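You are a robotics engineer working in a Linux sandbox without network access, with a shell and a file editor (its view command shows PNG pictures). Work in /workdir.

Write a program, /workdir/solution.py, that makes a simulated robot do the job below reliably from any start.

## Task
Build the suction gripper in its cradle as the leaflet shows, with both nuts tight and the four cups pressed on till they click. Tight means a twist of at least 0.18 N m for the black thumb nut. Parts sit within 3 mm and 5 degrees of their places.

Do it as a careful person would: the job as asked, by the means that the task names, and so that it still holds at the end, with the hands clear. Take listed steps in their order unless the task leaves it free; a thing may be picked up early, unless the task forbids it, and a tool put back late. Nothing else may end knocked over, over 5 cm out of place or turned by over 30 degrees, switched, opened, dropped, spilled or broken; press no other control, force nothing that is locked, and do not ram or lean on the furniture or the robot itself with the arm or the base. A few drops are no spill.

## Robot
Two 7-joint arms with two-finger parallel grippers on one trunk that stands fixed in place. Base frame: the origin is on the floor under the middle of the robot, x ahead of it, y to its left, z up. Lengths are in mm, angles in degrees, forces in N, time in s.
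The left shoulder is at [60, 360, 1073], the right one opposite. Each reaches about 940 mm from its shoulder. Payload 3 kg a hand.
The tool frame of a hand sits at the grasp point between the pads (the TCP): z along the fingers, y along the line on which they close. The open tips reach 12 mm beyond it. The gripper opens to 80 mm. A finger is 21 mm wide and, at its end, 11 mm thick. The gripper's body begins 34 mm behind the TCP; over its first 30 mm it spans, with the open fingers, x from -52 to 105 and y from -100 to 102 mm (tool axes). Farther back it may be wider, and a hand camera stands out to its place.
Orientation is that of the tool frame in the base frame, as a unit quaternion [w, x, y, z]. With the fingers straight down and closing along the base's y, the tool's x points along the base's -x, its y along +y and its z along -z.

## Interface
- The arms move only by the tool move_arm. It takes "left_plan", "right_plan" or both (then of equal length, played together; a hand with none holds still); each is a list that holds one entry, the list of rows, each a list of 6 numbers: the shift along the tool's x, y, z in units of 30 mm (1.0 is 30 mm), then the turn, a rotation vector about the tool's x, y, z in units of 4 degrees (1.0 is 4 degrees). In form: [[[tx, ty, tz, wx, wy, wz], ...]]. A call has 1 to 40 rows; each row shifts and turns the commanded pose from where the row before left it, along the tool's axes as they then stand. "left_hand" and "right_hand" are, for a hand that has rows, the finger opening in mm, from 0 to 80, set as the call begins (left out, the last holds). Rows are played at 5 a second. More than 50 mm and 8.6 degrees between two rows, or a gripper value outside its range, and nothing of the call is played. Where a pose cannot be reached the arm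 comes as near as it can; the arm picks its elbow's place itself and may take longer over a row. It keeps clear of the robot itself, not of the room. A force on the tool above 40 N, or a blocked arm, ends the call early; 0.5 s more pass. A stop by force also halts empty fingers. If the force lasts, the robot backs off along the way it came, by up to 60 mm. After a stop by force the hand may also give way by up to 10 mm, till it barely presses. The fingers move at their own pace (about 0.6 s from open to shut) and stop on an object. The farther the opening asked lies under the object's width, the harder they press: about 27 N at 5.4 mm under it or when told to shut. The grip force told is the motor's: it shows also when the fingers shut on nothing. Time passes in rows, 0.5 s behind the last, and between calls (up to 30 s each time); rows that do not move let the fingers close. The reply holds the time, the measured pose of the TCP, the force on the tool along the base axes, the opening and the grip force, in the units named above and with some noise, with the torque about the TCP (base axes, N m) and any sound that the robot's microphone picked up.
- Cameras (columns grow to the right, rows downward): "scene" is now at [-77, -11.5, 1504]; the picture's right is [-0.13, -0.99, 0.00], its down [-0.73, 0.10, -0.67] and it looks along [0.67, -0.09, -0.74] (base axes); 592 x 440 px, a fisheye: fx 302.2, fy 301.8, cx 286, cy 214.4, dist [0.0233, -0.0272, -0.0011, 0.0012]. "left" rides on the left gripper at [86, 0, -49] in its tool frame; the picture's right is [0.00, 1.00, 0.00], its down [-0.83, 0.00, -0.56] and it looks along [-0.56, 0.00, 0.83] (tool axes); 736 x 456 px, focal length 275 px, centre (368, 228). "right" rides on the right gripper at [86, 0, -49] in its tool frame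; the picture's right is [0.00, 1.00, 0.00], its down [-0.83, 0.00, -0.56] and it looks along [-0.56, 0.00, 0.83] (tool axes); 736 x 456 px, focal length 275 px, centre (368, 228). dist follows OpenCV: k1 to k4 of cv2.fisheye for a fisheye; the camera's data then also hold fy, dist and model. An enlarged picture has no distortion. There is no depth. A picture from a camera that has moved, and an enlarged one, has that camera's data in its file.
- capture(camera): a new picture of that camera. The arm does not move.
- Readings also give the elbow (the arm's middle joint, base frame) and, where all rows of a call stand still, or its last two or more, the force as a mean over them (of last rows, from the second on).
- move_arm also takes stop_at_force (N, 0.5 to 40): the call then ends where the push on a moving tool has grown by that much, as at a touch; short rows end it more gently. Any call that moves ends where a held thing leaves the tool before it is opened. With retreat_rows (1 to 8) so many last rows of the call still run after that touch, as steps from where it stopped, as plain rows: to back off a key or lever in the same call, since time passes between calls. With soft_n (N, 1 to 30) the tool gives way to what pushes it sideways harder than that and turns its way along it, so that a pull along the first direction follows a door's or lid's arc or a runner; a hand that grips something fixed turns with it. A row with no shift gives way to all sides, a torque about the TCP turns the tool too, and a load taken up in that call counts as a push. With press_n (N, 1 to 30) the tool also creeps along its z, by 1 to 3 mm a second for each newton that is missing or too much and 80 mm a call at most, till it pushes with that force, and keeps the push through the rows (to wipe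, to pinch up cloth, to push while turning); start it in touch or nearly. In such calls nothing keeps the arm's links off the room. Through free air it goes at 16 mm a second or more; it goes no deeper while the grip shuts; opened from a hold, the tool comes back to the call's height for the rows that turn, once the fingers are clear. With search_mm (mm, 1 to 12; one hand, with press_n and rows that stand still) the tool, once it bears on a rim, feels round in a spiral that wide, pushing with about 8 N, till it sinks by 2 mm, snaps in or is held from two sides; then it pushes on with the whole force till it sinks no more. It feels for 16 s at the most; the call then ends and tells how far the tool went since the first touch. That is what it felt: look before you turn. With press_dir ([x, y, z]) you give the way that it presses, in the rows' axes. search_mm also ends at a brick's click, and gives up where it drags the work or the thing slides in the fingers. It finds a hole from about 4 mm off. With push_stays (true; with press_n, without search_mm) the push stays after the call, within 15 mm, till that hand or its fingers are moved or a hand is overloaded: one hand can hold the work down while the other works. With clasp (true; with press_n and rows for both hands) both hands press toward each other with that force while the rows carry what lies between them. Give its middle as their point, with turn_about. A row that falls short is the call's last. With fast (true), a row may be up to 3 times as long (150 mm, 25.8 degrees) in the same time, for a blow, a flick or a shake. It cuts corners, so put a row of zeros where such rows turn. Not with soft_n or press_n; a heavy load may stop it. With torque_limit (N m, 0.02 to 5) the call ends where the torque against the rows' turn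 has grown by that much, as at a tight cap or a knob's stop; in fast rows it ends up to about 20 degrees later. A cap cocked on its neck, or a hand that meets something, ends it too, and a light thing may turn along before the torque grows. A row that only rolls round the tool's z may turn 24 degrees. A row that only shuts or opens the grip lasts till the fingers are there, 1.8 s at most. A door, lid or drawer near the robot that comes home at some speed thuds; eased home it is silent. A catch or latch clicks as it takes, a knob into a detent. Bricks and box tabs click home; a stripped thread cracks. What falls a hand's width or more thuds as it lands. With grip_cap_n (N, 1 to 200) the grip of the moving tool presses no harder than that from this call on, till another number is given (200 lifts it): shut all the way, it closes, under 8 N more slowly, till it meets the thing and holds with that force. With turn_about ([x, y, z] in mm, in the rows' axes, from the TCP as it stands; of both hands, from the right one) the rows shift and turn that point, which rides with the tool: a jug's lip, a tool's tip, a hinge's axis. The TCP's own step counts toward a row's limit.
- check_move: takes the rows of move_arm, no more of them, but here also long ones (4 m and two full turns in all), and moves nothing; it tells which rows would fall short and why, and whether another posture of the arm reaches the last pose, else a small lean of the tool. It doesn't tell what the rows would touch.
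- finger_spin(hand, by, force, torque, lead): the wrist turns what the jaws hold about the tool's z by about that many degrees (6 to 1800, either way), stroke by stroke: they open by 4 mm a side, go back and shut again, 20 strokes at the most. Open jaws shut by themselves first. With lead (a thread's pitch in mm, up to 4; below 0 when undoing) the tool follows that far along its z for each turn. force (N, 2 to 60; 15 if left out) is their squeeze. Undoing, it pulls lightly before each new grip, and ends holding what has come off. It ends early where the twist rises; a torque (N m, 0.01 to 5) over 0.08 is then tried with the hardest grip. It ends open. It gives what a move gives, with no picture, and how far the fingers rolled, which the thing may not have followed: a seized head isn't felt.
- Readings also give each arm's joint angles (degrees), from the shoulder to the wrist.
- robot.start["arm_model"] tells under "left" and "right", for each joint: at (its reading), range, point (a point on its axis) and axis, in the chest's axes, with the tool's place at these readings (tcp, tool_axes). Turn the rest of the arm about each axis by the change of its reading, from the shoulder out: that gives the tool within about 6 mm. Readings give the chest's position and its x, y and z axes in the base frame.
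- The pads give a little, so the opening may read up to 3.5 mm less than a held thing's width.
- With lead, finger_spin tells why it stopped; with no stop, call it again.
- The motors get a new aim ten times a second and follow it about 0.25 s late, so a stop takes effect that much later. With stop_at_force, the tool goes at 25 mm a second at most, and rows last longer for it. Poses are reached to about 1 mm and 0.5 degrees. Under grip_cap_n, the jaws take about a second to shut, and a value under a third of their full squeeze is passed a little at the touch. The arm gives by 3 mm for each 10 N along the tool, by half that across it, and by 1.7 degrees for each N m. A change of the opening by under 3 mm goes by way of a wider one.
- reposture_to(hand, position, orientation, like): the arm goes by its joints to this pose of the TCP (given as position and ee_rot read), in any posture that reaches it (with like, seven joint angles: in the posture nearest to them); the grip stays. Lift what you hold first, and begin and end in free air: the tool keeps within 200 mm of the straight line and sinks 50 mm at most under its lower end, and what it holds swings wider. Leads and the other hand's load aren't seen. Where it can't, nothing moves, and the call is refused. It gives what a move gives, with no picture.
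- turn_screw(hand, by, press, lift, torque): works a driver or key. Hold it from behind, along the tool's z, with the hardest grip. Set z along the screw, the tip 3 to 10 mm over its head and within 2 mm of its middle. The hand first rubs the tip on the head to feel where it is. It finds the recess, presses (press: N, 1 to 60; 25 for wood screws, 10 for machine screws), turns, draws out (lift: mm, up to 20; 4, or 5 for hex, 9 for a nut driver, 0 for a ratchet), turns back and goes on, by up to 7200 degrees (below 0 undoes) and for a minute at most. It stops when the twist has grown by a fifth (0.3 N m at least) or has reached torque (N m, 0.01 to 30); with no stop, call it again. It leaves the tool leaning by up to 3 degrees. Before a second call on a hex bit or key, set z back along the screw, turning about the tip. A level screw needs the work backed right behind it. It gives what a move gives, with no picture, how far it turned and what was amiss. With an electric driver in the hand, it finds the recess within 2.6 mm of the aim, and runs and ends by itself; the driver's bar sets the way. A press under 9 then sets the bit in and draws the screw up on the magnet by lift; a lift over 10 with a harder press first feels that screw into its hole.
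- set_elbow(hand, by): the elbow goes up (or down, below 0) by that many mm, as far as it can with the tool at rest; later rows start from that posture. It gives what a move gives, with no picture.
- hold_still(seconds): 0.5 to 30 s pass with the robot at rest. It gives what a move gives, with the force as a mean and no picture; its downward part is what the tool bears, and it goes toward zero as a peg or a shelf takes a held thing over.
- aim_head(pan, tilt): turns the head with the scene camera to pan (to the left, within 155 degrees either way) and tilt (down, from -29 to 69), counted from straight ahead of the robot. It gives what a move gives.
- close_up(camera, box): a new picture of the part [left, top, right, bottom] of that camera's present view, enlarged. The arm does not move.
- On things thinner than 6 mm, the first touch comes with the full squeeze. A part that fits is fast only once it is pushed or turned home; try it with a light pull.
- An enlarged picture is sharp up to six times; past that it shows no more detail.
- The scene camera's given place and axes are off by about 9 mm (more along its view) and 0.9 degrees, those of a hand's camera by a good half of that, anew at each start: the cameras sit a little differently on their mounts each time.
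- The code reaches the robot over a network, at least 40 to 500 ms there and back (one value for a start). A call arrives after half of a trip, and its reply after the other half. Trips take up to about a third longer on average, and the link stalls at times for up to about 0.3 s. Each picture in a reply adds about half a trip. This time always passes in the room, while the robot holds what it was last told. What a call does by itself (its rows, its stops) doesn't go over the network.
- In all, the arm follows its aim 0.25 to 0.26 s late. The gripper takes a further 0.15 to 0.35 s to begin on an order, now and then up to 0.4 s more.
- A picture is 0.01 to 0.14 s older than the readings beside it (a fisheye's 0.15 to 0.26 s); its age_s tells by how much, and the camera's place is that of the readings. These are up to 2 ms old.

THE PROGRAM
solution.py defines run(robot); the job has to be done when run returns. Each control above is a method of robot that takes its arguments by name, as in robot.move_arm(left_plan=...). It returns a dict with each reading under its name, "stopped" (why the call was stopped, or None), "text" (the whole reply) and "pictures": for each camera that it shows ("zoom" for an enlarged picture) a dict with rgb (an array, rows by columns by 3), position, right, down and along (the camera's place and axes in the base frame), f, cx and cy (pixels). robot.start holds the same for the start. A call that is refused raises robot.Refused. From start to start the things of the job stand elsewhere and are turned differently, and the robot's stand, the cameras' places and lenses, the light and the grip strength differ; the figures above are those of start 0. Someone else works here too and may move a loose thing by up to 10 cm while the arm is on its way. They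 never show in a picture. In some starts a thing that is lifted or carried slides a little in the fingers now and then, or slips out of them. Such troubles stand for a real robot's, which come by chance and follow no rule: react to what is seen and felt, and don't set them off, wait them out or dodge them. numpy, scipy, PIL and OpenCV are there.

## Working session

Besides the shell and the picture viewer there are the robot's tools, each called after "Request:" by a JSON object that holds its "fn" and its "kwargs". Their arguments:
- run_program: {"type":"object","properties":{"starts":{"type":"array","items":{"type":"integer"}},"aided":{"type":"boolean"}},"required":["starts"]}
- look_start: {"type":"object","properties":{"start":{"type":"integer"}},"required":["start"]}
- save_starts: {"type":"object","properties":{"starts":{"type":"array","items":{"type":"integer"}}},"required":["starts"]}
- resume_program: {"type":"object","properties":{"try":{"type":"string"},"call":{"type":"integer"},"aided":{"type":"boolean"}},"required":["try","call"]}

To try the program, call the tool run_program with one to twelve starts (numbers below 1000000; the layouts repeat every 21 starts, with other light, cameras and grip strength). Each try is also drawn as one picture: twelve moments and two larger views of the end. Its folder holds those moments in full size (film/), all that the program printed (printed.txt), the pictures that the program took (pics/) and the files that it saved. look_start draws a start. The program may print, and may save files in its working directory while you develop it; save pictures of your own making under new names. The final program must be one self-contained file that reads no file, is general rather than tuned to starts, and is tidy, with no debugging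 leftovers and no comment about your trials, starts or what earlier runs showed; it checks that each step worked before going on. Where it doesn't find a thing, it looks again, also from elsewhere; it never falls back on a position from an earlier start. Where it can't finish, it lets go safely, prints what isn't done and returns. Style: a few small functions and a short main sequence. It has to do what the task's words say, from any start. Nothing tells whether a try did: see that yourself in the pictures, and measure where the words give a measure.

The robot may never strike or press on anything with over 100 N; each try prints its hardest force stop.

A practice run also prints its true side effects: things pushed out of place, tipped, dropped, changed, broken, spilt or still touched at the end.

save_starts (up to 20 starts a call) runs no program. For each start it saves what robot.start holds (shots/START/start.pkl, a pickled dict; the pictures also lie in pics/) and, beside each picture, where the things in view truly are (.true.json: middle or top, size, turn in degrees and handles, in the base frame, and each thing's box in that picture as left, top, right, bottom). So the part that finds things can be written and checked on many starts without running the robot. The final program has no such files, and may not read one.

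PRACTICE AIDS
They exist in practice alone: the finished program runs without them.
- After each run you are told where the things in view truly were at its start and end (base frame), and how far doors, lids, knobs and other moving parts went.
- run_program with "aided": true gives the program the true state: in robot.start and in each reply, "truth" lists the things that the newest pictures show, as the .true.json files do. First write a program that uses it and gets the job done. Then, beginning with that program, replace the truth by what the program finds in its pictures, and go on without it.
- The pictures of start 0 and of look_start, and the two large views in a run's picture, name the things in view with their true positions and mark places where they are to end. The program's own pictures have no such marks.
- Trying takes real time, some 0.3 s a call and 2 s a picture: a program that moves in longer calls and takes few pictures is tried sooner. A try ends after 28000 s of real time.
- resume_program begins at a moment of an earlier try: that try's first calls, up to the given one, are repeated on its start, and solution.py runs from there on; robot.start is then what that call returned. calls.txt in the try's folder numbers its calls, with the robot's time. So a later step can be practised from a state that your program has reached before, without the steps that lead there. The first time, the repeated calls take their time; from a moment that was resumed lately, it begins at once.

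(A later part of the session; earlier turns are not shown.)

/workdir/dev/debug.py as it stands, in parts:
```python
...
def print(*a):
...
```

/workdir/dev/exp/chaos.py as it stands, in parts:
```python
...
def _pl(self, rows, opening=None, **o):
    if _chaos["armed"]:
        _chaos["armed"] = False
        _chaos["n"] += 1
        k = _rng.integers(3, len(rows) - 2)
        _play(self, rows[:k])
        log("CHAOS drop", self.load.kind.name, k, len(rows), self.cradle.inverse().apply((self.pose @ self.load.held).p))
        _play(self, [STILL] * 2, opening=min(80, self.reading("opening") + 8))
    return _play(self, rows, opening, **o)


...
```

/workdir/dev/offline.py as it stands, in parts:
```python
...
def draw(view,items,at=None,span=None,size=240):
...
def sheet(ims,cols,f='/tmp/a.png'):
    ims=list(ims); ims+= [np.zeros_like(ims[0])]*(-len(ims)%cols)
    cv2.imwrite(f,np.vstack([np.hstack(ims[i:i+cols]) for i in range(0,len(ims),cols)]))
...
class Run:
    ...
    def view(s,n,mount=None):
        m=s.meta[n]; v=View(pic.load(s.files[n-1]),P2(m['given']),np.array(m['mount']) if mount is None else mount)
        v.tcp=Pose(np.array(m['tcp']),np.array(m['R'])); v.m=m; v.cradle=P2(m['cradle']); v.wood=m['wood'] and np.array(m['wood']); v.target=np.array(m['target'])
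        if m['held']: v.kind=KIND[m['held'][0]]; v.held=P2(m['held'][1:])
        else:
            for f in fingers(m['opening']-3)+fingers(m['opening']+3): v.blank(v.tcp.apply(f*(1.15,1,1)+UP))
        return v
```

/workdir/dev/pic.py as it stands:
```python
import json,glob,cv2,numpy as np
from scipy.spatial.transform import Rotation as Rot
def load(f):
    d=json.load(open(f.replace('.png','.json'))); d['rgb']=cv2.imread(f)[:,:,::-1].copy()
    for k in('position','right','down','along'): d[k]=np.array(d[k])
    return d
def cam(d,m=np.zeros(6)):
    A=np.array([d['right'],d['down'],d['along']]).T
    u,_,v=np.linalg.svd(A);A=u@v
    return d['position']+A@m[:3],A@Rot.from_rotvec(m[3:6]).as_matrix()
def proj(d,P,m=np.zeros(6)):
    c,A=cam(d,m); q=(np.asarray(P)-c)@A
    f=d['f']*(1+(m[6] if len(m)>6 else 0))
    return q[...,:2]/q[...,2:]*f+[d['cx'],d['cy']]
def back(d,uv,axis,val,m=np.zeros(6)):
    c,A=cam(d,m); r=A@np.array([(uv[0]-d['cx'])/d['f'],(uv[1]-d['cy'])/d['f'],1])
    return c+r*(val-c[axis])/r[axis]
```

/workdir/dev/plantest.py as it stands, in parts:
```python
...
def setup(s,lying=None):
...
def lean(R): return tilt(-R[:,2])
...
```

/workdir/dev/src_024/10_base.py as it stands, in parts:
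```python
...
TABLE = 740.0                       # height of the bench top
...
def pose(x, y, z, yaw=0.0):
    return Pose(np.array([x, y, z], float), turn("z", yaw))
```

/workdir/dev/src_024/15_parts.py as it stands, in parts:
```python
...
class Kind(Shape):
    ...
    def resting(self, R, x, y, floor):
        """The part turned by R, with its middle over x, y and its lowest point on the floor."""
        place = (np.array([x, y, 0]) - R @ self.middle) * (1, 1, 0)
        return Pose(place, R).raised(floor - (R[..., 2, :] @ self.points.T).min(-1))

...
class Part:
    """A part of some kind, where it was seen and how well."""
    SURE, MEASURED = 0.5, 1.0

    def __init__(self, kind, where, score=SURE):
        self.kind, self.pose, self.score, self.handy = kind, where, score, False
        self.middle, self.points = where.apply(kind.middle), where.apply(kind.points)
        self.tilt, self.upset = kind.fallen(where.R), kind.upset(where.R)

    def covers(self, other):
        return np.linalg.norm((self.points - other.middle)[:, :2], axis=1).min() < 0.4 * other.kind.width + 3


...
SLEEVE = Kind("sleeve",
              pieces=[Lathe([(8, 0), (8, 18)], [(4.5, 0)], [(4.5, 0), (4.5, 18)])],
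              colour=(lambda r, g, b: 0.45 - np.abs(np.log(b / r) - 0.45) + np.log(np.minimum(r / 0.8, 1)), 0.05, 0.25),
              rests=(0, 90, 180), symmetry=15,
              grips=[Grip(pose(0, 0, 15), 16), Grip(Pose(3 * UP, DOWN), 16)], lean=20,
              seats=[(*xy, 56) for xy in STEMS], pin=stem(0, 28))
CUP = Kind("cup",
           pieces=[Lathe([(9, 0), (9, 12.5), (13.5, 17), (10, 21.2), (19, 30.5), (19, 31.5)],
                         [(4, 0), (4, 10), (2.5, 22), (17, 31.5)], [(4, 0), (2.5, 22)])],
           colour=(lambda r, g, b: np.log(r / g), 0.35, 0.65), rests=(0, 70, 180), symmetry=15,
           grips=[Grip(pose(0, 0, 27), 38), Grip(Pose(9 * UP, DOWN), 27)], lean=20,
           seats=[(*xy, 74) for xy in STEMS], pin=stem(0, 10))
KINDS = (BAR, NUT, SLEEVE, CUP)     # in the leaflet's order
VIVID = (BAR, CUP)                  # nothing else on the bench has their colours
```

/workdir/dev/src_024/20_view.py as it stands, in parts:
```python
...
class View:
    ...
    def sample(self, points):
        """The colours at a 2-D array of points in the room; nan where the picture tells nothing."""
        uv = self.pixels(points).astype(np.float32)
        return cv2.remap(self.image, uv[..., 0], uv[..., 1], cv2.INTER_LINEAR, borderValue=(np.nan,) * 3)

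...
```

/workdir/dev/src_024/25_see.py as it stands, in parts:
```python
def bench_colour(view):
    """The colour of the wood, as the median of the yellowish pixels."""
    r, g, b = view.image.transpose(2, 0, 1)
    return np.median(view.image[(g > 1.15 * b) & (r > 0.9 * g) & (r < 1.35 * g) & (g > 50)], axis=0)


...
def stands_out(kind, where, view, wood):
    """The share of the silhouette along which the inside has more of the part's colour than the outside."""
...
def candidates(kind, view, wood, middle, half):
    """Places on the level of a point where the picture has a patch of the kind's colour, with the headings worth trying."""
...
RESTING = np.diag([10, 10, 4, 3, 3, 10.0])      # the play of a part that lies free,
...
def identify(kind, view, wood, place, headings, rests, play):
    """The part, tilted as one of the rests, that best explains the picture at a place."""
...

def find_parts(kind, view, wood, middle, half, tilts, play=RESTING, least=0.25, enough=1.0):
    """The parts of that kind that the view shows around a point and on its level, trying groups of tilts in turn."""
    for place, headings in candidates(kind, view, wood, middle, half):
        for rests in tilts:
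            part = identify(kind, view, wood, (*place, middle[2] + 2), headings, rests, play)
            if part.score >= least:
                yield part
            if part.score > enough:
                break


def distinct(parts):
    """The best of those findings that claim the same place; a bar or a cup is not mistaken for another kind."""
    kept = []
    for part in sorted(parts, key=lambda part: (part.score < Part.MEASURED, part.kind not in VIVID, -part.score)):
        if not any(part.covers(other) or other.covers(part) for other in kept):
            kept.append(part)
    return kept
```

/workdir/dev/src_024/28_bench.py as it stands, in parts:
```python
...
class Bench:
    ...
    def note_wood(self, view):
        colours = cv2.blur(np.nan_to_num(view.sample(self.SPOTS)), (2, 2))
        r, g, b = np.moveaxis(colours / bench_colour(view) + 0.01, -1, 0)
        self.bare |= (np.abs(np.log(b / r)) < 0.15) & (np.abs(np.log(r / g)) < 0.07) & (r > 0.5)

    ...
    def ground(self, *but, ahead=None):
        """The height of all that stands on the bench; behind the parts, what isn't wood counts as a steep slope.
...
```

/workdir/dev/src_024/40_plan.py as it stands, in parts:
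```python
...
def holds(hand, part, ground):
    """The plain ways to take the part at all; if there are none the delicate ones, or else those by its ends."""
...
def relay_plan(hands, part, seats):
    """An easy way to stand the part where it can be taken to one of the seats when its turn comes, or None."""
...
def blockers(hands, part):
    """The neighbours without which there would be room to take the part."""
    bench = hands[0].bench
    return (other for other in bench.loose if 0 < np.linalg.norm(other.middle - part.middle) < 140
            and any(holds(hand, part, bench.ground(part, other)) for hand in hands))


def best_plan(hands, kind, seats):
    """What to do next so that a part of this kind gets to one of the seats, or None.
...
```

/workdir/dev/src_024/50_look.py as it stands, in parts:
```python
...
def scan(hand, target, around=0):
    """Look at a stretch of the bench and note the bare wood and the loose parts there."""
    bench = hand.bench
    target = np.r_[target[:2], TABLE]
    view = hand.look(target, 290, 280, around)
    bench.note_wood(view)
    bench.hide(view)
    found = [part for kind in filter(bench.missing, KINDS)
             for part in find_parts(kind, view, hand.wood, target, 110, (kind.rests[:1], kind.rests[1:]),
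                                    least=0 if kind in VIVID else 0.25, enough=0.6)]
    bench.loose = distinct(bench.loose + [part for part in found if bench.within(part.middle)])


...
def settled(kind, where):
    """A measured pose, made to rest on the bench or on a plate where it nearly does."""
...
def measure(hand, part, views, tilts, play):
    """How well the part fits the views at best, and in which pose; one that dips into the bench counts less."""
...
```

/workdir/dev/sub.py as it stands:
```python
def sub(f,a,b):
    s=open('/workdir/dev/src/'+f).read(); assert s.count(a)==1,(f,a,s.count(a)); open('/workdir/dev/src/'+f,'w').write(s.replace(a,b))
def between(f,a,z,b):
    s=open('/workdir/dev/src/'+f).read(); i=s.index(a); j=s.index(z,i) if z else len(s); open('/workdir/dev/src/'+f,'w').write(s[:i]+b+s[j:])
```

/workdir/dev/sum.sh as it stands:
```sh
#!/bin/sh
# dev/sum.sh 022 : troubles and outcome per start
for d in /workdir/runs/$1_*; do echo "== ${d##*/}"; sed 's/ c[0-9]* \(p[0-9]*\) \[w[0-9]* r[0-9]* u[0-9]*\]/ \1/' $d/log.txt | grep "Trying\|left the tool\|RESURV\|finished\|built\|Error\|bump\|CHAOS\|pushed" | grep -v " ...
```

Request:
{"fn": "run_program", "kwargs": {"starts": [80,81,82,83,84,85,86,87,88,89], "aided": true}}

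```text
start 80: the program ran to its end; ended at 2152 s after 628 calls; force stops 0; side effects: none; picture: runs/025_start80/film.png
truly, at the start (base frame, mm): cup bar middle [649.0, 467.0, 760.0], turned 5.0 degrees; white sleeve middle [946.0, 421.0, 749.0], turned 157.0 degrees; white sleeve middle [820.0, 344.0, 757.0], turned 117.0 degrees; cup bar middle [600.0, -97.0, 760.0], turned -160.0 degrees; white sleeve middle [824.0, 197.0, 749.0], turned -27.0 degrees; white sleeve middle [587.0, 47.0, 749.0], turned -126.0 degrees; black thumb nut middle [563.0, 318.0, 748.0], turned 127.0 degrees; orange suction cup middle [565.0, -195.0, 756.0], turned -9.0 degrees; orange suction cup middle [849.0, -81.0, 756.0], turned 38.0 degrees; black thumb nut middle [695.0, -82.0, 748.0], turned 163.0 degrees; orange suction cup middle [760.0, -116.0, 756.0], turned 8.0 degrees; orange suction cup middle [646.0, -250.0, 756.0], turned 40.0 degrees; gripper beam middle [714.0, 83.0, 775.0], turned -90.0 degrees
truly, at the end (base frame, mm): cup bar middle [713.0, 161.0, 804.0], turned 89.0 degrees; white sleeve middle [653.0, 162.0, 805.0], turned -127.0 degrees; white sleeve middle [774.0, 161.0, 805.0], turned 133.0 degrees; cup bar middle [714.0, 6.0, 804.0], turned -91.0 degrees; white sleeve middle [774.0, 5.0, 805.0], turned 51.0 degrees; white sleeve middle [654.0, 6.0, 805.0], turned -162.0 degrees; black thumb nut middle [714.0, 162.0, 804.0], turned 95.0 degrees; orange suction cup middle [653.0, 162.0, 830.0], turned 21.0 degrees; orange suction cup middle [774.0, 5.0, 830.0], turned 45.0 degrees; black thumb nut middle [714.0, 6.0, 804.0], turned 136.0 degrees; orange suction cup middle [654.0, 6.0, 830.0], turned 23.0 degrees; orange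 suction cup middle [773.0, 161.0, 830.0], turned 41.0 degrees
2147 c627 p215 [w1787 r1283 u219] The suction gripper is built.

start 81: the program ran to its end; ended at 2109 s after 587 calls; force stops 0; side effects: none; picture: runs/025_start81/film.png
truly, at the start (base frame, mm): cup bar middle [730.0, 424.0, 760.0], turned 24.0 degrees; white sleeve middle [863.0, 205.0, 749.0], turned -85.0 degrees; white sleeve middle [595.0, 211.0, 749.0], turned -141.0 degrees; cup bar middle [680.0, -158.0, 760.0], turned 140.0 degrees; white sleeve middle [621.0, 158.0, 749.0], turned 105.0 degrees; white sleeve middle [754.0, 234.0, 749.0], turned -91.0 degrees; black thumb nut middle [588.0, 86.0, 748.0], turned 90.0 degrees; orange suction cup middle [742.0, -200.0, 756.0], turned 127.0 degrees; orange suction cup middle [844.0, -92.0, 756.0], turned -62.0 degrees; black thumb nut middle [699.0, -265.0, 748.0], turned 88.0 degrees; orange suction cup middle [631.0, -313.0, 756.0], turned 151.0 degrees; orange suction cup middle [921.0, -287.0, 756.0], turned 134.0 degrees; gripper beam middle [749.0, 47.0, 775.0], turned -90.0 degrees
truly, at the end (base frame, mm): cup bar middle [750.0, 126.0, 804.0], turned 90.0 degrees; white sleeve middle [807.0, -30.0, 805.0], turned -34.0 degrees; white sleeve middle [690.0, 127.0, 805.0], turned -141.0 degrees; cup bar middle [748.0, -30.0, 804.0], turned 90.0 degrees; white sleeve middle [688.0, -30.0, 805.0], turned 67.0 degrees; white sleeve middle [810.0, 127.0, 805.0], turned -40.0 degrees; black thumb nut middle [750.0, 126.0, 804.0], turned 36.0 degrees; orange suction cup middle [688.0, -30.0, 830.0], turned 157.0 degrees; orange suction cup middle [810.0, 126.0, 830.0], turned -25.0 degrees; black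 thumb nut middle [749.0, -30.0, 804.0], turned 66.0 degrees; orange suction cup middle [690.0, 126.0, 830.0], turned 179.0 degrees; orange suction cup middle [808.0, -30.0, 830.0], turned 131.0 degrees
2104 c586 p195 [w1745 r1276 u186] The suction gripper is built.

start 82: the program ran to its end; ended at 2065 s after 558 calls; force stops 0; side effects: none; picture: runs/025_start82/film.png
truly, at the start (base frame, mm): cup bar middle [790.0, 277.0, 760.0], turned 94.0 degrees; white sleeve middle [620.0, 340.0, 749.0], turned -76.0 degrees; white sleeve middle [700.0, 364.0, 749.0], turned -29.0 degrees; cup bar middle [642.0, -329.0, 760.0], turned -112.0 degrees; white sleeve middle [697.0, 424.0, 749.0], turned -42.0 degrees; white sleeve middle [594.0, 286.0, 749.0], turned 151.0 degrees; black thumb nut middle [651.0, 248.0, 748.0], turned -30.0 degrees; orange suction cup middle [789.0, -32.0, 764.0], turned 42.0 degrees; orange suction cup middle [564.0, -50.0, 756.0], turned -116.0 degrees; black thumb nut middle [584.0, -222.0, 748.0], turned 180.0 degrees; orange suction cup middle [612.0, -4.0, 756.0], turned -85.0 degrees; orange suction cup middle [901.0, -120.0, 756.0], turned -83.0 degrees; gripper beam middle [714.0, 83.0, 775.0], turned -90.0 degrees
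truly, at the end (base frame, mm): cup bar middle [714.0, 160.0, 804.0], turned -90.0 degrees; white sleeve middle [538.0, -48.0, 747.0], turned 175.0 degrees; white sleeve middle [774.0, 161.0, 805.0], turned -41.0 degrees; cup bar middle [714.0, 4.0, 804.0], turned -90.0 degrees; white sleeve middle [654.0, 5.0, 805.0], turned -71.0 degrees; white sleeve middle [653.0, 161.0, 805.0], turned 150.0 degrees; black thumb nut middle [714.0, 161.0, 804.0], turned 6.0 degrees; orange suction cup middle [710.0, -80.0, 756.0], turned 26.0 degrees; orange suction cup middle [564.0, -50.0, 756.0], turned -116.0 degrees; black thumb nut middle [714.0, 5.0, 804.0], turned 173.0 degrees; orange suction cup middle [568.0, 58.0, 756.0], turned -43.0 degrees; orange suction cup middle [635.0, -105.0, 756.0], turned 172.0 degrees
("RESURVEY" in l for l in _lines) > 2: raise SystemError("debug cap")
                                                                            ^^^^^^^^^^^^^^^^^^^^^^^^^^^^^^
SystemError: debug cap

start 83: the program ran to its end; ended at 2079 s after 566 calls; force stops 0; side effects: none; picture: runs/025_start83/film.png
truly, at the start (base frame, mm): cup bar middle [629.0, 149.0, 760.0], turned -107.0 degrees; white sleeve middle [575.0, -157.0, 749.0], turned 144.0 degrees; white sleeve middle [772.0, 354.0, 749.0], turned -55.0 degrees; cup bar middle [868.0, -228.0, 760.0], turned 41.0 degrees; white sleeve middle [570.0, -35.0, 749.0], turned 168.0 degrees; white sleeve middle [811.0, 116.0, 749.0], turned 168.0 degrees; black thumb nut middle [600.0, 273.0, 748.0], turned 20.0 degrees; orange suction cup middle [564.0, -343.0, 756.0], turned 74.0 degrees; orange suction cup middle [782.0, -473.0, 756.0], turned -26.0 degrees; black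 thumb nut middle [552.0, 12.0, 748.0], turned -2.0 degrees; orange suction cup middle [685.0, -257.0, 756.0], turned 28.0 degrees; orange suction cup middle [680.0, -420.0, 756.0], turned 27.0 degrees; gripper beam middle [714.0, -59.0, 775.0], turned -90.0 degrees
truly, at the end (base frame, mm): cup bar middle [715.0, 19.0, 804.0], turned -91.0 degrees; white sleeve middle [653.0, -135.0, 805.0], turned 159.0 degrees; white sleeve middle [775.0, 18.0, 805.0], turned -86.0 degrees; cup bar middle [713.0, -137.0, 804.0], turned 89.0 degrees; white sleeve middle [656.0, 20.0, 805.0], turned 169.0 degrees; white sleeve middle [773.0, -138.0, 805.0], turned 131.0 degrees; black thumb nut middle [713.0, -137.0, 804.0], turned -37.0 degrees; orange suction cup middle [773.0, -138.0, 830.0], turned 40.0 degrees; orange suction cup middle [775.0, 18.0, 830.0], turned -78.0 degrees; black thumb nut middle [714.0, 19.0, 804.0], turned -57.0 degrees; orange suction cup middle [653.0, -136.0, 830.0], turned 26.0 degrees; orange suction cup middle [655.0, 20.0, 830.0], turned 57.0 degrees
2073 c565 p188 [w1726 r1266 u174] The suction gripper is built.

start 84: the program ran to its end; ended at 2332 s after 646 calls; force stops 0; side effects: none; picture: runs/025_start84/film.png
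truly, at the start (base frame, mm): cup bar middle [674.0, 289.0, 760.0], turned -48.0 degrees; white sleeve middle [596.0, 99.0, 749.0], turned -114.0 degrees; white sleeve middle [561.0, -239.0, 749.0], turned -101.0 degrees; cup bar middle [660.0, -579.0, 760.0], turned 169.0 degrees; white sleeve middle [844.0, -15.0, 749.0], turned -55.0 degrees; white sleeve middle [563.0, 14.0, 749.0], turned 140.0 degrees; black thumb nut middle [698.0, 34.0, 748.0], turned 146.0 degrees; orange suction cup middle [891.0, -335.0, 756.0], turned 157.0 degrees; orange suction cup middle [624.0, -388.0, 756.0], turned 30.0 degrees; black thumb nut middle [673.0, -308.0, 748.0], turned -85.0 degrees; orange suction cup middle [601.0, -481.0, 756.0], turned -65.0 degrees; orange suction cup middle [709.0, -336.0, 753.0], turned 9.0 degrees; gripper beam middle [714.0, -129.0, 775.0], turned -90.0 degrees
truly, at the end (base frame, mm): cup bar middle [714.0, -52.0, 804.0], turned 91.0 degrees; white sleeve middle [774.0, -51.0, 805.0], turned 18.0 degrees; white sleeve middle [653.0, -208.0, 805.0], turned -100.0 degrees; cup bar middle [714.0, -208.0, 804.0], turned 90.0 degrees; white sleeve middle [775.0, -208.0, 805.0], turned 80.0 degrees; white sleeve middle [654.0, -54.0, 805.0], turned 138.0 degrees; black thumb nut middle [714.0, -52.0, 804.0], turned 125.0 degrees; orange suction cup middle [774.0, -51.0, 830.0], turned -142.0 degrees; orange suction cup middle [654.0, -208.0, 830.0], turned -112.0 degrees; black thumb nut middle [714.0, -208.0, 804.0], turned -122.0 degrees; orange suction cup middle [774.0, -208.0, 830.0], turned -36.0 degrees; orange suction cup middle [654.0, -53.0, 830.0], turned 113.0 degrees
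2326 c645 p213 [w1960 r1375 u254] The suction gripper is built.

start 85: the program ran to its end; ended at 2072 s after 505 calls; force stops 0; side effects: none; picture: runs/025_start85/film.png
truly, at the start (base frame, mm): cup bar middle [654.0, 284.0, 760.0], turned -33.0 degrees; white sleeve middle [756.0, 232.0, 749.0], turned -132.0 degrees; white sleeve middle [789.0, 335.0, 757.0], turned 117.0 degrees; cup bar middle [680.0, -96.0, 760.0], turned -89.0 degrees; white sleeve middle [599.0, 34.0, 749.0], turned 48.0 degrees; white sleeve middle [633.0, 437.0, 749.0], turned 156.0 degrees; black thumb nut middle [612.0, 333.0, 748.0], turned -168.0 degrees; orange suction cup middle [875.0, -304.0, 756.0], turned 3.0 degrees; orange suction cup middle [885.0, -171.0, 756.0], turned -5.0 degrees; black thumb nut middle [623.0, -230.0, 748.0], turned -65.0 degrees; orange suction cup middle [702.0, -305.0, 756.0], turned -87.0 degrees; orange suction cup middle [855.0, -89.0, 756.0], turned -85.0 degrees
truly, at the end (base frame, mm): cup bar middle [714.0, 162.0, 804.0], turned 89.0 degrees; white sleeve middle [774.0, 4.0, 805.0], turned -117.0 degrees; white sleeve middle [775.0, 161.0, 805.0], turned 178.0 degrees; cup bar middle [714.0, 6.0, 804.0], turned 89.0 degrees; white sleeve middle [654.0, 6.0, 805.0], turned -13.0 degrees; white sleeve middle [654.0, 163.0, 805.0], turned 153.0 degrees; black thumb nut middle [714.0, 161.0, 804.0], turned 161.0 degrees; orange suction cup middle [774.0, 5.0, 830.0], turned 47.0 degrees; orange suction cup middle [774.0, 161.0, 830.0], turned 113.0 degrees; black thumb nut middle [713.0, 5.0, 804.0], turned -77.0 degrees; orange suction cup middle [654.0, 6.0, 830.0], turned -58.0 degrees; orange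 suction cup middle [654.0, 162.0, 830.0], turned -29.0 degrees
2065 c504 p163 [w1682 r1227 u171] The suction gripper is built.

start 86: the program ran to its end; ended at 2777 s after 761 calls; force stops 0; side effects: none; picture: runs/025_start86/film.png
truly, at the start (base frame, mm): cup bar middle [643.0, 253.0, 760.0], turned -147.0 degrees; white sleeve middle [599.0, 43.0, 749.0], turned 121.0 degrees; white sleeve middle [785.0, 205.0, 757.0], turned -133.0 degrees; cup bar middle [649.0, -239.0, 760.0], turned -83.0 degrees; white sleeve middle [600.0, 194.0, 749.0], turned -91.0 degrees; white sleeve middle [828.0, 194.0, 757.0], turned 147.0 degrees; black thumb nut middle [620.0, 87.0, 748.0], turned -55.0 degrees; orange suction cup middle [561.0, -366.0, 756.0], turned 87.0 degrees; orange suction cup middle [561.0, -111.0, 756.0], turned -90.0 degrees; black thumb nut middle [718.0, -465.0, 748.0], turned 86.0 degrees; orange suction cup middle [842.0, -229.0, 756.0], turned -161.0 degrees; orange suction cup middle [675.0, -405.0, 756.0], turned 78.0 degrees; gripper beam middle [714.0, -59.0, 775.0], turned -90.0 degrees
truly, at the end (base frame, mm): cup bar middle [714.0, 19.0, 804.0], turned -91.0 degrees; white sleeve middle [654.0, 19.0, 805.0], turned 51.0 degrees; white sleeve middle [772.0, -138.0, 805.0], turned -146.0 degrees; cup bar middle [713.0, -137.0, 804.0], turned -91.0 degrees; white sleeve middle [653.0, -136.0, 805.0], turned 136.0 degrees; white sleeve middle [775.0, 18.0, 805.0], turned 156.0 degrees; black thumb nut middle [714.0, 19.0, 804.0], turned -76.0 degrees; orange suction cup middle [774.0, 18.0, 830.0], turned 73.0 degrees; orange suction cup middle [653.0, -136.0, 830.0], turned -123.0 degrees;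 orange suction cup middle [654.0, 20.0, 830.0], turned 125.0 degrees; orange suction cup middle [773.0, -139.0, 830.0], turned 93.0 degrees
2770 c760 p277 [w2178 r1559 u313] The suction gripper is built.

start 87: the program ran to its end; ended at 2371 s after 646 calls; force stops 0; side effects: none; picture: runs/025_start87/film.png
truly, at the start (base frame, mm): cup bar middle [885.0, 334.0, 760.0], turned 170.0 degrees; white sleeve middle [587.0, 262.0, 749.0], turned -13.0 degrees; white sleeve middle [609.0, 152.0, 749.0], turned -53.0 degrees; cup bar middle [674.0, -163.0, 760.0], turned -85.0 degrees; white sleeve middle [655.0, 335.0, 749.0], turned 35.0 degrees; white sleeve middle [605.0, 93.0, 747.0], turned -86.0 degrees; black thumb nut middle [813.0, 156.0, 748.0], turned 20.0 degrees; orange suction cup middle [549.0, -228.0, 756.0], turned -177.0 degrees; orange suction cup middle [560.0, -18.0, 756.0], turned -123.0 degrees; black thumb nut middle [620.0, -255.0, 748.0], turned -123.0 degrees; orange suction cup middle [729.0, -280.0, 764.0], turned -51.0 degrees; orange suction cup middle [903.0, -218.0, 756.0], turned -37.0 degrees; gripper beam middle [714.0, 12.0, 775.0], turned -90.0 degrees
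truly, at the end (base frame, mm): cup bar middle [715.0, 91.0, 804.0], turned 89.0 degrees; white sleeve middle [775.0, 89.0, 805.0], turned -13.0 degrees; white sleeve middle [773.0, -66.0, 805.0], turned -84.0 degrees; cup bar middle [713.0, -65.0, 804.0], turned -91.0 degrees; white sleeve middle [653.0, -65.0, 805.0], turned 4.0 degrees; white sleeve middle [655.0, 93.0, 805.0], turned -53.0 degrees; black thumb nut middle [714.0, 91.0, 804.0], turned 39.0 degrees; orange suction cup middle [655.0, 92.0, 830.0], turned -162.0 degrees; orange suction cup middle [653.0, -64.0, 830.0], turned -124.0 degrees; black thumb nut middle [713.0, -65.0, 804.0], turned -130.0 degrees; orange suction cup middle [773.0, -66.0, 830.0], turned -38.0 degrees; orange suction cup middle [775.0, 89.0, 830.0], turned -155.0 degrees
2364 c645 p219 [w1882 r1375 u225] The suction gripper is built.

start 88: the program ran to its end; ended at 1640 s after 401 calls; force stops 0; side effects: lifter sleeve2 on the floor; picture: runs/025_start88/film.png
truly, at the start (base frame, mm): cup bar middle [645.0, 263.0, 760.0], turned 51.0 degrees; white sleeve middle [781.0, 249.0, 757.0], turned -33.0 degrees; white sleeve middle [828.0, 123.0, 749.0], turned -93.0 degrees; cup bar middle [647.0, -177.0, 760.0], turned -97.0 degrees; white sleeve middle [559.0, 269.0, 749.0], turned -131.0 degrees; white sleeve middle [709.0, 369.0, 749.0], turned -103.0 degrees; black thumb nut middle [646.0, 163.0, 748.0], turned 5.0 degrees; orange suction cup middle [860.0, -152.0, 756.0], turned -53.0 degrees; orange suction cup middle [580.0, -60.0, 756.0], turned 158.0 degrees; black thumb nut middle [793.0, -382.0, 748.0], turned 105.0 degrees; orange suction cup middle [740.0, -247.0, 764.0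], turned -72.0 degrees; orange suction cup middle [653.0, -360.0, 756.0], turned -1.0 degrees; gripper beam middle [714.0, 12.0, 775.0], turned -90.0 degrees
truly, at the end (base frame, mm): cup bar middle [713.0, 89.0, 804.0], turned 90.0 degrees; white sleeve middle [653.0, -67.0, 805.0], turned -124.0 degrees; white sleeve middle [773.0, 90.0, 805.0], turned -115.0 degrees; cup bar middle [713.0, -67.0, 804.0], turned -90.0 degrees; white sleeve middle [503.0, 254.0, 9.0], turned 163.0 degrees; white sleeve middle [653.0, 89.0, 805.0], turned -163.0 degrees; black thumb nut middle [713.0, 89.0, 804.0], turned -24.0 degrees; orange suction cup middle [860.0, -152.0, 756.0], turned -53.0 degrees; orange suction cup middle [580.0, -60.0, 756.0], turned 158.0 degrees; black thumb nut middle [713.0, -67.0, 804.0], turned 109.0 degrees; orange suction cup middle [740.0, -247.0, 764.0], turned -72.0 degrees; orange suction cup middle [653.0, -360.0, 756.0], turned -1.0 degrees
1631 c400 p153 [w1430 r927 u189] Not finished: no sleeve was found within reach.

start 89: the program ran to its end; ended at 2026 s after 553 calls; force stops 0; side effects: none; picture: runs/025_start89/film.png
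truly, at the start (base frame, mm): cup bar middle [657.0, 191.0, 760.0], turned -112.0 degrees; white sleeve middle [903.0, 151.0, 749.0], turned 5.0 degrees; white sleeve middle [764.0, 128.0, 749.0], turned 57.0 degrees; cup bar middle [631.0, -182.0, 760.0], turned -162.0 degrees; white sleeve middle [612.0, -48.0, 749.0], turned -132.0 degrees; white sleeve middle [847.0, 343.0, 749.0], turned -110.0 degrees; black thumb nut middle [639.0, 345.0, 748.0], turned 103.0 degrees; orange suction cup middle [753.0, -227.0, 756.0], turned 92.0 degrees; orange suction cup middle [926.0, -397.0, 756.0], turned -138.0 degrees; black thumb nut middle [691.0, -437.0, 748.0], turned 27.0 degrees; orange suction cup middle [895.0, -197.0, 756.0], turned 89.0 degrees; orange suction cup middle [705.0, -363.0, 756.0], turned 133.0 degrees; gripper beam middle [749.0, -23.0, 775.0], turned -90.0 degrees
truly, at the end (base frame, mm): cup bar middle [749.0, 55.0, 804.0], turned -90.0 degrees; white sleeve middle [810.0, -101.0, 805.0], turned -86.0 degrees; white sleeve middle [690.0, -101.0, 805.0], turned 72.0 degrees; cup bar middle [750.0, -101.0, 804.0], turned 90.0 degrees; white sleeve middle [688.0, 55.0, 805.0], turned -133.0 degrees; white sleeve middle [808.0, 56.0, 805.0], turned -133.0 degrees; black thumb nut middle [749.0, 55.0, 804.0], turned 45.0 degrees; orange suction cup middle [690.0, -101.0, 830.0], turned 77.0 degrees; orange suction cup middle [809.0, 56.0, 830.0], turned -113.0 degrees; black thumb nut middle [750.0, -101.0, 804.0], turned 38.0 degrees; orange suction cup middle [810.0, -100.0, 830.0], turned 67.0 degrees; orange suction cup middle [689.0, 55.0, 830.0], turned 163.0 degrees
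2020 c552 p176 [w1727 r1221 u215] The suction gripper is built.
```

```bash
cd /workdir; dev/sum.sh 025 100 | grep -v pushed | sed 's/CHAOS drop/D/' | paste -sd'|' | sed 's/|== /\n== /g' | sed 's/  */ /g'; sed -E 's/\[w[0-9]+ r[0-9]+ u[0-9]+\] //; s/ c[0-9]+ / /' runs/025_start82/log.txt | grep -vE "felt|seat|unmoved|load|shut|spin|pulled|press|on_pin|grasp" | cut -c1-170 | sed -n '13,80p'
```

```text
== 025_start80| 405 p53 D cup 20 47 [ 105.99 -276.01 20.64]| 597 p72 D cup bar 22 50 [-35.43 239.24 30. ]| 650 p79 D cup bar 3 32 [-34.26 239.59 29.59]| 700 p84 D cup bar 10 33 [-63.48 258.8 30.01]| 754 p91 the cup bar has been moved.|1098 p110 D thumb nut 16 43 [-64.06 178.01 24.7 ]|1379 p125 D sleeve 20 38 [-86.89 119.83 50.9 ]|1463 p138 D sleeve 11 25 [-123.01 -42.07 97.89]|1672 p162 RESURVEY [(cup,[647 -250],1.00,0) (cup,[565 -196],1.00,0) (cup,[761 -116],1.00,0) (cup,[82|2147 p215 The suction gripper is built.
== 025_start81| 399 p53 D cup 15 32 [ 94.89 -373.11 12.8 ]| 556 p69 the cup bar has been moved.|1216 p100 D sleeve 21 30 [ 42.74 110.83 85.98]|1320 p112 D sleeve 5 34 [-24.85 177.93 27.59]|1498 p133 D sleeve 9 46 [109.22 126.62 43.99]|1609 p145 D sleeve 34 92 [-99.22 38.23 50.79]|1691 p154 D sleeve 46 71 [ -26.71 -135.67 41.11]|1993 p185 ! stopped in row 28 (right hand): the held thing left the tool|2104 p195 The suction gripper is built.
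== 025_start82| 515 p60 D cup 14 18 [-144.42 -25.36 20.27]| 569 p65 D cup bar 19 32 [ 57.35 334.22 27.73]| 834 p88 D thumb nut 15 28 [ 0.77 132.96 54.13]| 942 p100 D thumb nut 18 27 [ -1.55 121.7 67.23]|1199 p110 RESURVEY [(cup,[564 -50],1.00,0) (cup,[635 -105],1.00,0) (cup,[711 -80],1.00,0) (cup,[568 |1354 p132 D thumb nut 4 32 [ -2.77 244.53 44.36]|1418 p139 D thumb nut 14 28 [ 4.03 143.23 51.53]|1843 p166 D sleeve 66 70 [-67.12 -77.61 96.93]|1951 p179 RESURVEY [(cup,[564 -50],1.00,0) (cup,[635 -105],1.00,0) (cup,[711 -80],1.00,0) (cup,[568 |2056 p200 RESURVEY [(cup,[564 -50],1.00,0) (cup,[635 -105],1.00,0) (cup,[711 -80],1.00,0) (cup,[568 | if _state["clock"] > LIMIT or sum("RESURVEY" in l for l in _lines) > 2: raise SystemError("debug|SystemError: debug cap
== 025_start83| 529 p64 D cup bar 5 31 [-66.84 192.95 11.55]|1344 p110 D sleeve 32 38 [-133.29 147.62 11.95]|1421 p117 D sleeve 58 86 [ -42.69 -132.29 43.38]|1547 p132 D cup 11 39 [ -79.97 -152.4 11.38]|1676 p147 D cup 36 54 [ 35.32 -152.26 55.58]|1871 p168 D cup 30 136 [ -17.24 -242.69 12.78]|1960 p178 the cup has slid too far in the fingers.|2073 p188 The suction gripper is built.
== 025_start84| 445 p54 D cup 21 25 [-137.83 -211.52 22.25]|1235 p97 D sleeve 13 31 [-101.04 120.34 50.73]|1314 p106 D sleeve 3 29 [-146.91 137.63 18.33]|1372 p115 the sleeve has been moved.|1494 p128 D sleeve 7 43 [-86.95 205.94 16.03]|1573 p137 D sleeve 10 38 [-50.55 176.48 31.54]|1776 p158 D cup 16 32 [-116.26 -104.21 55.03]|1845 p167 D cup 33 41 [-94.75 -76.78 88.94]|2172 p200 the cup has been moved.|2326 p213 The suction gripper is built.
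== 025_start85| 460 p53 D cup 36 48 [ 83.65 -390.5 11.53]| 658 p72 D thumb nut 18 38 [-32.35 171.94 36.91]|1807 p138 D cup 103 111 [ 61.01 108.23 88.21]|1868 p145 D cup 6 23 [ 36.57 207.9 28.51]|1921 p150 D cup 3 19 [ 49. 204.48 30.02]|2065 p163 The suction gripper is built.
== 025_start86| 479 p59 ! stopped in row 11 (right hand): the held thing left the tool| 553 p68 D cup bar 4 29 [ -67.15 -181.26 38.42]| 758 p89 D thumb nut 23 30 [ 0.42 110.34 79.16]|1412 p119 D sleeve 31 40 [-102.23 86.38 101.86]|1538 p134 D sleeve 36 56 [-65.8 153.82 99.76]|1671 p151 D sleeve 13 29 [-75. 133.65 99.87]|1901 p177 RESURVEY [(cup,[675 -405],1.00,0) (cup,[561 -366],1.00,0) (cup,[842 -229],1.00,0) (cup,[56|2097 p206 RESURVEY [(cup,[675 -405],1.00,0) (cup,[561 -366],1.00,0) (cup,[842 -229],1.00,0) (cup,[56|2505 p250 D cup 23 82 [-132.81 -153.31 27.42]|2578 p259 D cup 27 62 [-118.16 -46.11 83.72]|2770 p277 The suction gripper is built.
== 025_start87| 411 p53 D cup 17 37 [ 129.14 -313.48 28.97]| 467 p58 D cup bar 9 27 [141.54 345.33 28.12]| 569 p66 the cup bar has been moved.| 629 p71 D cup 5 16 [ 71.57 -409.18 21.85]| 740 p79 D cup 14 17 [ -5.65 -429.03 21.73]| 858 p89 D cup bar 4 53 [ 64.62 378.36 16.84]| 941 p98 D cup bar 45 51 [ 5.41 101.81 77.04]|1006 p105 D cup bar 12 19 [-50.72 183.98 37.19]|1088 p113 RESURVEY [(cup,[729 -280],1.00,0) (cup,[549 -228],1.00,0) (cup,[560 -18],1.00,0) (cup,[708|1910 p169 RESURVEY [(cup,[729 -280],1.00,0) (cup,[549 -228],1.00,0) (cup,[560 -18],1.00,0) (cup,[708|2364 p219 The suction gripper is built.
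== 025_start88|1178 p89 D sleeve 35 42 [-89.74 77.49 93.64]|1358 p108 RESURVEY [(cup,[653 -360],1.00,0) (cup,[740 -246],1.00,0) (cup,[860 -152],1.00,0) (cup,[58|1454 p126 RESURVEY [(cup,[653 -360],1.00,0) (cup,[740 -246],1.00,0) (cup,[860 -152],1.00,0) (cup,[58|1631 p153 Not finished: no sleeve was found within reach.
== 025_start89| 412 p53 D cup 19 23 [ 61.55 -414.61 20.92]| 463 p58 D cup 30 57 [ 67.24 -349.76 30.52]| 517 p63 D sleeve 11 37 [ 92.48 210.87 22.49]| 947 p88 D thumb nut 43 59 [ -7.39 -159.37 44.92]|1012 p97 D thumb nut 16 22 [ -1.24 -99.54 75.32]|1070 p104 D thumb nut 16 28 [ -64.92 -193.14 33.21]|1602 p139 D sleeve 17 30 [-42.05 184.6 14.67]|2020 p176 The suction gripper is built.
 417 p53 PLAN cup right [ 636. -104.] from 900,-120 t0 e108 lean40 roll119 slack9 open56
 442 p54 set down [ 636. -104.  740.] [-0.7  -1.39  0.1 ] 0.00 stopped
 457 p56 locate cup 0.94 2 [ 635.31 -105.1   755.5 ] 0.07 T:cup 635,-105,756 t0
 457 p56 PLAN cup right [708. -80.] from 788,-31 t0 e42 lean9 roll20 slack10 open56
 480 p57 set down [708. -80. 740.] [0.7  0.13 0.9 ] 0.00 stopped
 494 p59 locate cup 0.94 2 [710.58 -80.33 755.66] 0.06 T:cup 710,-80,756 t0
 494 p59 PLAN cup right [564.  64.] from 612,-4 t0 e17 lean0 roll-32 slack137 open56
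 515 p60 CHAOS drop cup 14 18 [-144.42  -25.36   20.27]
 516 p60 Trying again: the cup has left the fingers.
 549 p64 locate cup 0.87 2 [568.26  58.13 755.43] 0.01 T:cup 568,58,756 t0
 549 p64 PLAN cup bar left [756. 496.] from 790,276 t0 e37 lean0 roll-34 slack118 open26
 569 p65 CHAOS drop cup bar 19 32 [ 57.35 334.22  27.73]
 570 p65 Trying again: the cup bar has left the fingers.
 608 p70 locate cup bar 0.58 3 [771.15 418.11 759.47] 1.84 T:bar 771,418,760 t0
 608 p70 PLAN cup bar left [756. 496.] from 771,418 t0 e37 lean0 roll-29 slack25 open26
 647 p71 set down [756. 496. 740.] [-0.27  0.52  0.09] 0.00 stopped
 661 p73 locate cup bar 0.66 2 [756.38 496.1  758.42] 0.45 T:bar 756,496,760 t0
 661 p73 PLAN cup bar left (0,78,44) from 756,496 t0 e20 lean0 roll-71 slack83 open40
 736 p79 PLAN cup bar right (0,-78,44) from 642,-329 t0 e20 lean0 roll-70 slack207 open40
 808 p85 PLAN thumb nut left (0,78,56) from 650,247 t0 e5 lean0 roll-4 slack190 open45
 834 p88 CHAOS drop thumb nut 15 28 [  0.77 132.96  54.13]
 836 p88 Trying again: the thumb nut has left the fingers.
 871 p94 locate thumb nut 0.80 2 [714.45 216.24 748.4 ] 0.22 T:nut 714,216,748 t0
 871 p94 PLAN thumb nut left [660. 256.] from 714,216 t0 e42 lean9 roll-32 slack128 open45
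 894 p95 set down [660. 256. 740.] [1.55 0.11 0.5 ] 0.00 stopped
 908 p97 locate thumb nut 0.83 2 [660.11 256.47 748.08] 0.04 T:nut 660,256,748 t0
 908 p97 PLAN thumb nut left (0,78,56) from 660,256 t0 e5 lean0 roll-5 slack182 open45
 942 p100 CHAOS drop thumb nut 18 27 [ -1.55 121.7   67.23]
 943 p100 Trying again: the thumb nut has left the fingers.
 974 p104 PLAN thumb nut right (0,-78,56) from 584,-222 t0 e10 lean0 roll0 slack248 open45
1199 p110 RESURVEY [(cup,[564 -50],1.00,0) (cup,[635 -105],1.00,0) (cup,[711 -80],1.00,0) (cup,[568 58],1.00,0) (eve,[594 286],1.00,0) (eve,[621 340],1.00,0) (eve,[700 36
1322 p131 locate thumb nut 0.63 3 [710.72 322.85 747.97] 177.60 T:nut 711,323,748 t180
1322 p131 PLAN thumb nut left [732. 496.] from 710,322 t177 e418 lean42 roll-71 slack176 open45
1354 p132 CHAOS drop thumb nut 4 32 [ -2.77 244.53  44.36]
1355 p132 Trying again: the thumb nut has left the fingers.
1385 p136 locate thumb nut 0.81 2 [721.98 294.31 748.18] 0.06 T:nut 722,294,748 t0
1385 p136 PLAN thumb nut left (0,78,56) from 721,294 t0 e8 lean0 roll50 slack127 open45
1418 p139 CHAOS drop thumb nut 14 28 [  4.03 143.23  51.53]
1420 p139 Trying again: the thumb nut has left the fingers.
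1456 p145 locate thumb nut 0.79 2 [718.28 225.93 748.17] 0.76 T:nut 718,226,748 t0
1456 p145 PLAN thumb nut left (0,78,56) from 718,225 t0 e17 lean0 roll-33 slack121 open45
1692 p151 PLAN sleeve left (-60,78,56) from 593,286 t0 e6 lean0 roll-7 slack250 open34
1746 p157 PLAN sleeve left (60,78,56) from 699,364 t0 e8 lean0 roll0 slack152 open34
1789 p161   pushed [0.12 0.82 0.05] [-2.10 -0.90 2.80]
1806 p163 PLAN sleeve left (-60,-78,56) from 620,340 t0 e13 lean0 roll2 slack229 open34
1843 p166 CHAOS drop sleeve 66 70 [-67.12 -77.61  96.93]
1845 p166    ! heard: thud
1845 p166 Trying again: the sleeve has left the fingers.
1885 p173 locate sleeve 0 3 None None T:cup 568,58,756 t0
1885 p173 PLAN sleeve left (-60,-78,56) from 696,424 t0 e17 lean0 roll-5 slack152 open34
1951 p179 RESURVEY [(cup,[564 -50],1.00,0) (cup,[635 -105],1.00,0) (cup,[711 -80],1.00,0) (cup,[568 58],1.00,0)]
2056 p200 locate sleeve 0.65 3 [538.18 -47.91 747.12] 89.50 T:eve 538,-48,747 t90
2056 p200 RESURVEY [(cup,[564 -50],1.00,0) (cup,[635 -105],1.00,0) (cup,[711 -80],1.00,0) (cup,[568 58],1.00,0)]
2056 p200 Traceback (most recent call last):
  File "solution.py", line 1484, in run
    _run(Spy(robot))
    ~~~~^^^^^^^^^^^^
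  File "solution.py", line 1404, in run
    mount_all(hands, kind)
    ~~~~~~~~~^^^^^^^^^^^^^
  File "solution.py", line 1380, in mount_all
    ~~~~~~~^^^^^^^^^^^^^^^^^^^^^^^^^^^^^^^
  File "solution.py", line 1275, in attempt
    return step(hands, *arguments)
  File "solution.py", line 1365, in next_move
  File "solution.py", line 1325, in choose
    survey(use(hand, hands), around)
           ~~~^^^^^^^^^^^^^
```

```bash
cd /workdir; cat > /tmp/v.py <<'E'
src=open('/workdir/dev/plantest.py').read().split("if __name__")[0]
exec(src)
log=lambda *a:0
r=Run('025_start82')
views=[r.view(n) for n in (198,199,200)]; v=views[0]
b,hands=setup(19); b.cradle=v.cradle
b.bare[:]=False
for n in list(range(6,15))+list(range(20,29))+list(range(180,198)): b.note_wood(r.view(n))
for h in hands: h.cradle=b.cradle; h.wood=v.wood
b.loose=[Part(CUP,pose(x,y,740),1.0) for x,y in ((564,-50),(635,-105),(711,-80),(568,58))]
b.mounted=[Part(k,b.cradle@pose(*s)) for k in KINDS[:3] for s in k.seats if (k,s)!=(SLEEVE,(60,-78,56))]
part=Part(SLEEVE,SLEEVE.resting(np.eye(3),*v.target[:2],TABLE))
s,w=measure(hands[0],part,views,[[90]],RESTING); sl=Part(SLEEVE,settled(SLEEVE,w),1.0); b.loose.append(sl)
print(s,sl.middle,sl.pose.R[:,2])
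sheet([draw(v,[(SLEEVE,sl.pose,'')],sl.middle,120,300) for v in views],3)
for h in hands:
    print(h.name,[(round(x.effort),x.width,round(lean(x.tool.R))) for x in holds(h,sl,b.ground(sl))],'| cup',len(holds(h,b.loose[0],b.ground(b.loose[0]))),'| without cup',len(holds(h,sl,b.ground(sl,b.loose[0]))))
print([o.middle for o in blockers(hands,sl)])
p=relay_plan(hands,b.loose[0],CUP.seats); print(p and (p.effort,p.spot))
p=best_plan(hands,SLEEVE,[(60,-78,56)]); print(p and (p.effort,p.part.middle,p.spot))
E
OMP_NUM_THREADS=1 python3 /tmp/v.py
```

```text
Traceback (most recent call last):
  File "/tmp/v.py", line 13, in <module>
    s,w=measure(hands[0],part,views,[[90]],RESTING); sl=Part(SLEEVE,settled(SLEEVE,w),1.0); b.loose.append(sl)
                                                                    ~~~~~~~^^^^^^^^^^
  File "<string>", line 1042, in settled
AttributeError: 'NoneType' object has no attribute 'R'
```

View /tmp/a.png

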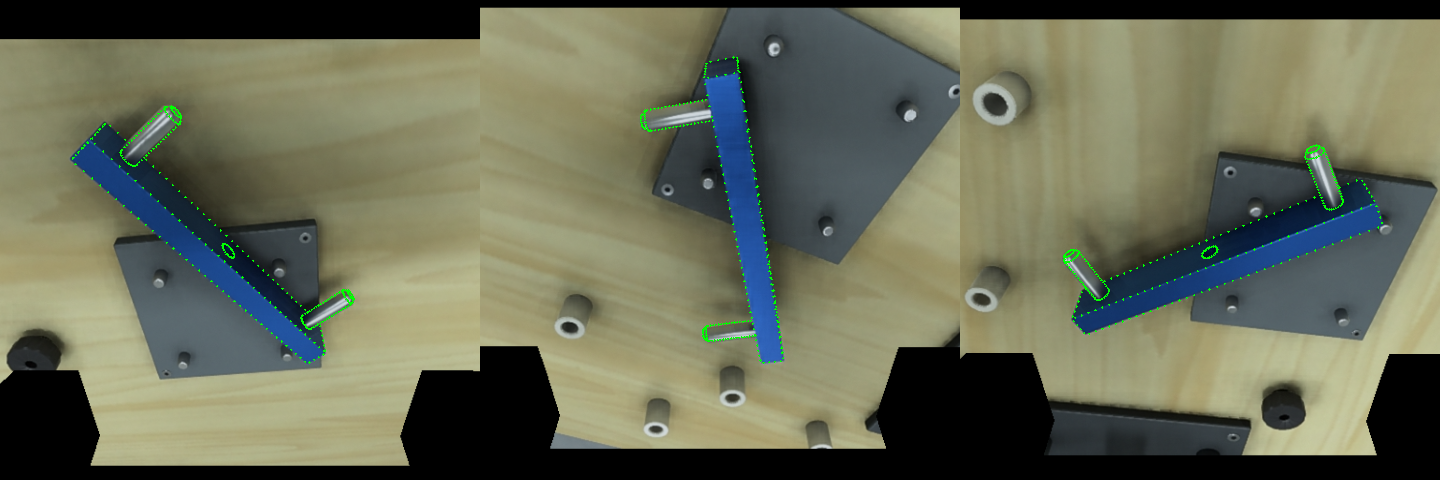

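```bash
cd /workdir; python3 - <<'E'
import sys; sys.path.insert(0,'dev')
from sub import sub, between
between('25_see.py','def distinct(parts):',None,'''def distinct(parts):
    """The best of those findings of a kind that claim the same place; a glimpse on top of another kind is doubtful."""
    kept = []
    for part in sorted(parts, key=lambda part: (part.score < Part.MEASURED, part.kind not in VIVID, -part.score)):
        rivals = [other.kind for other in kept if part.covers(other) or other.covers(part)]
        if rivals and part.score < Part.MEASURED:
            part.score = min(part.score, Part.DOUBTFUL)
        if part.kind not in rivals:
            kept.append(part)
    return kept
''')
sub('15_parts.py','SURE, MEASURED = 0.5, 1.0','DOUBTFUL, SURE, MEASURED = 0.25, 0.5, 1.0')
sub('25_see.py','least=0.25, enough=1.0','least=Part.DOUBTFUL, enough=1.0')
sub('50_look.py','least=0 if kind in VIVID else 0.25,','least=0 if kind in VIVID else Part.DOUBTFUL,')
E
sed -i 's/s,w=measure(hands\[0\],part,views,\[\[90\]\],RESTING);/print([x.target for x in views]); s,w=measure(hands[0],part,views,[[0],[90]],RESTING); w=w or SLEEVE.resting(turn("z",85)@turn("x",90),538,-48,740);/' /tmp/v.py; OMP_NUM_THREADS=1 python3 /tmp/v.py
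```

```text
[array([533.68, -46.9 , 749.91]), array([533.68, -46.9 , 749.91]), array([533.68, -46.9 , 749.91])]
0 [538. -48. 748.] [ 1.   -0.09  0.  ]
left [(62, 16, 30), (52, 16, 20), (42, 16, 10), (32, 16, 0), (42, 16, 10), (52, 16, 20), (51, 16, 20), (41, 16, 10), (31, 16, 0), (41, 16, 10), (51, 16, 20), (61, 16, 30)] | cup 14 | without cup 24
right [(62, 16, 30), (52, 16, 20), (42, 16, 10), (32, 16, 0), (42, 16, 10), (41, 16, 10), (31, 16, 0), (41, 16, 10), (51, 16, 20), (61, 16, 30)] | cup 12 | without cup 20
[array([564.  , -50.  , 755.75]), array([ 635.  , -105.  ,  755.75]), array([568.  ,  58.  , 755.75])]
(np.float64(18.887965705680646), array([ 612., -200.,  740.]))
(np.float64(291.78045206557834), array([538., -48., 748.]), array([ 588., -176.,  740.]))
```

View /tmp/a.png

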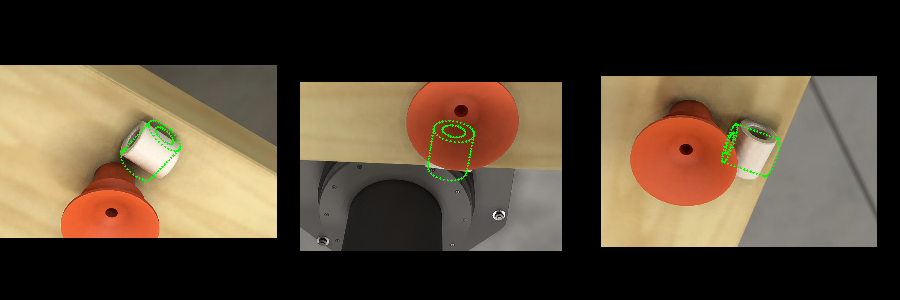

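```bash
cd /workdir; cat > /tmp/w.py <<'E'
exec(open('/workdir/dev/offline.py').read())
r=Run('025_start82')
for n in (198,200):
    v=r.view(n); foot=np.r_[v.target[:2],740]
    print(n,v.wood,bench_colour(v), v.sample(np.array([[[538,-48,755.]]])))
    for place,h in candidates(SLEEVE,v,v.wood,foot,10):
        for rests in ([0],[90],range(15,90,15),range(90,180,15)):
            p=identify(SLEEVE,v,v.wood,(*place,742),h,rests,RESTING)
            print('  ',np.round(place),rests,round(p.score,2),round(stands_out(SLEEVE,p.pose,v,v.wood),2),p.middle,round(p.tilt))
E
OMP_NUM_THREADS=1 python3 /tmp/w.py
```

```text
198 [221. 199. 145.] [216. 188. 133.] [[[251.3  237.22 221.12]]]
   [536. -47.] [0] 0.2 0.58 [530.74 -49.25 751.32] 0
   [536. -47.] [90] 0.21 0.41 [534.01 -48.9  749.87] 90
   [536. -47.] range(15, 90, 15) 0.49 0.79 [533.3  -48.2  753.41] 60
   [536. -47.] range(90, 180, 15) 0.49 0.79 [533.39 -48.16 753.29] 60
200 [221. 199. 145.] [188. 164. 114.] [[[226.72 209.   188.12]]]
   [536. -45.] [0] 0.12 0.3 [537.51 -50.35 750.91] 0
   [536. -45.] [90] 0.2 0.32 [538.55 -48.64 748.47] 90
   [536. -45.] range(15, 90, 15) 0.06 0.12 [536.65 -49.09 752.2 ] 76
   [536. -45.] range(90, 180, 15) 0.2 0.32 [538.55 -48.64 748.47] 90
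```

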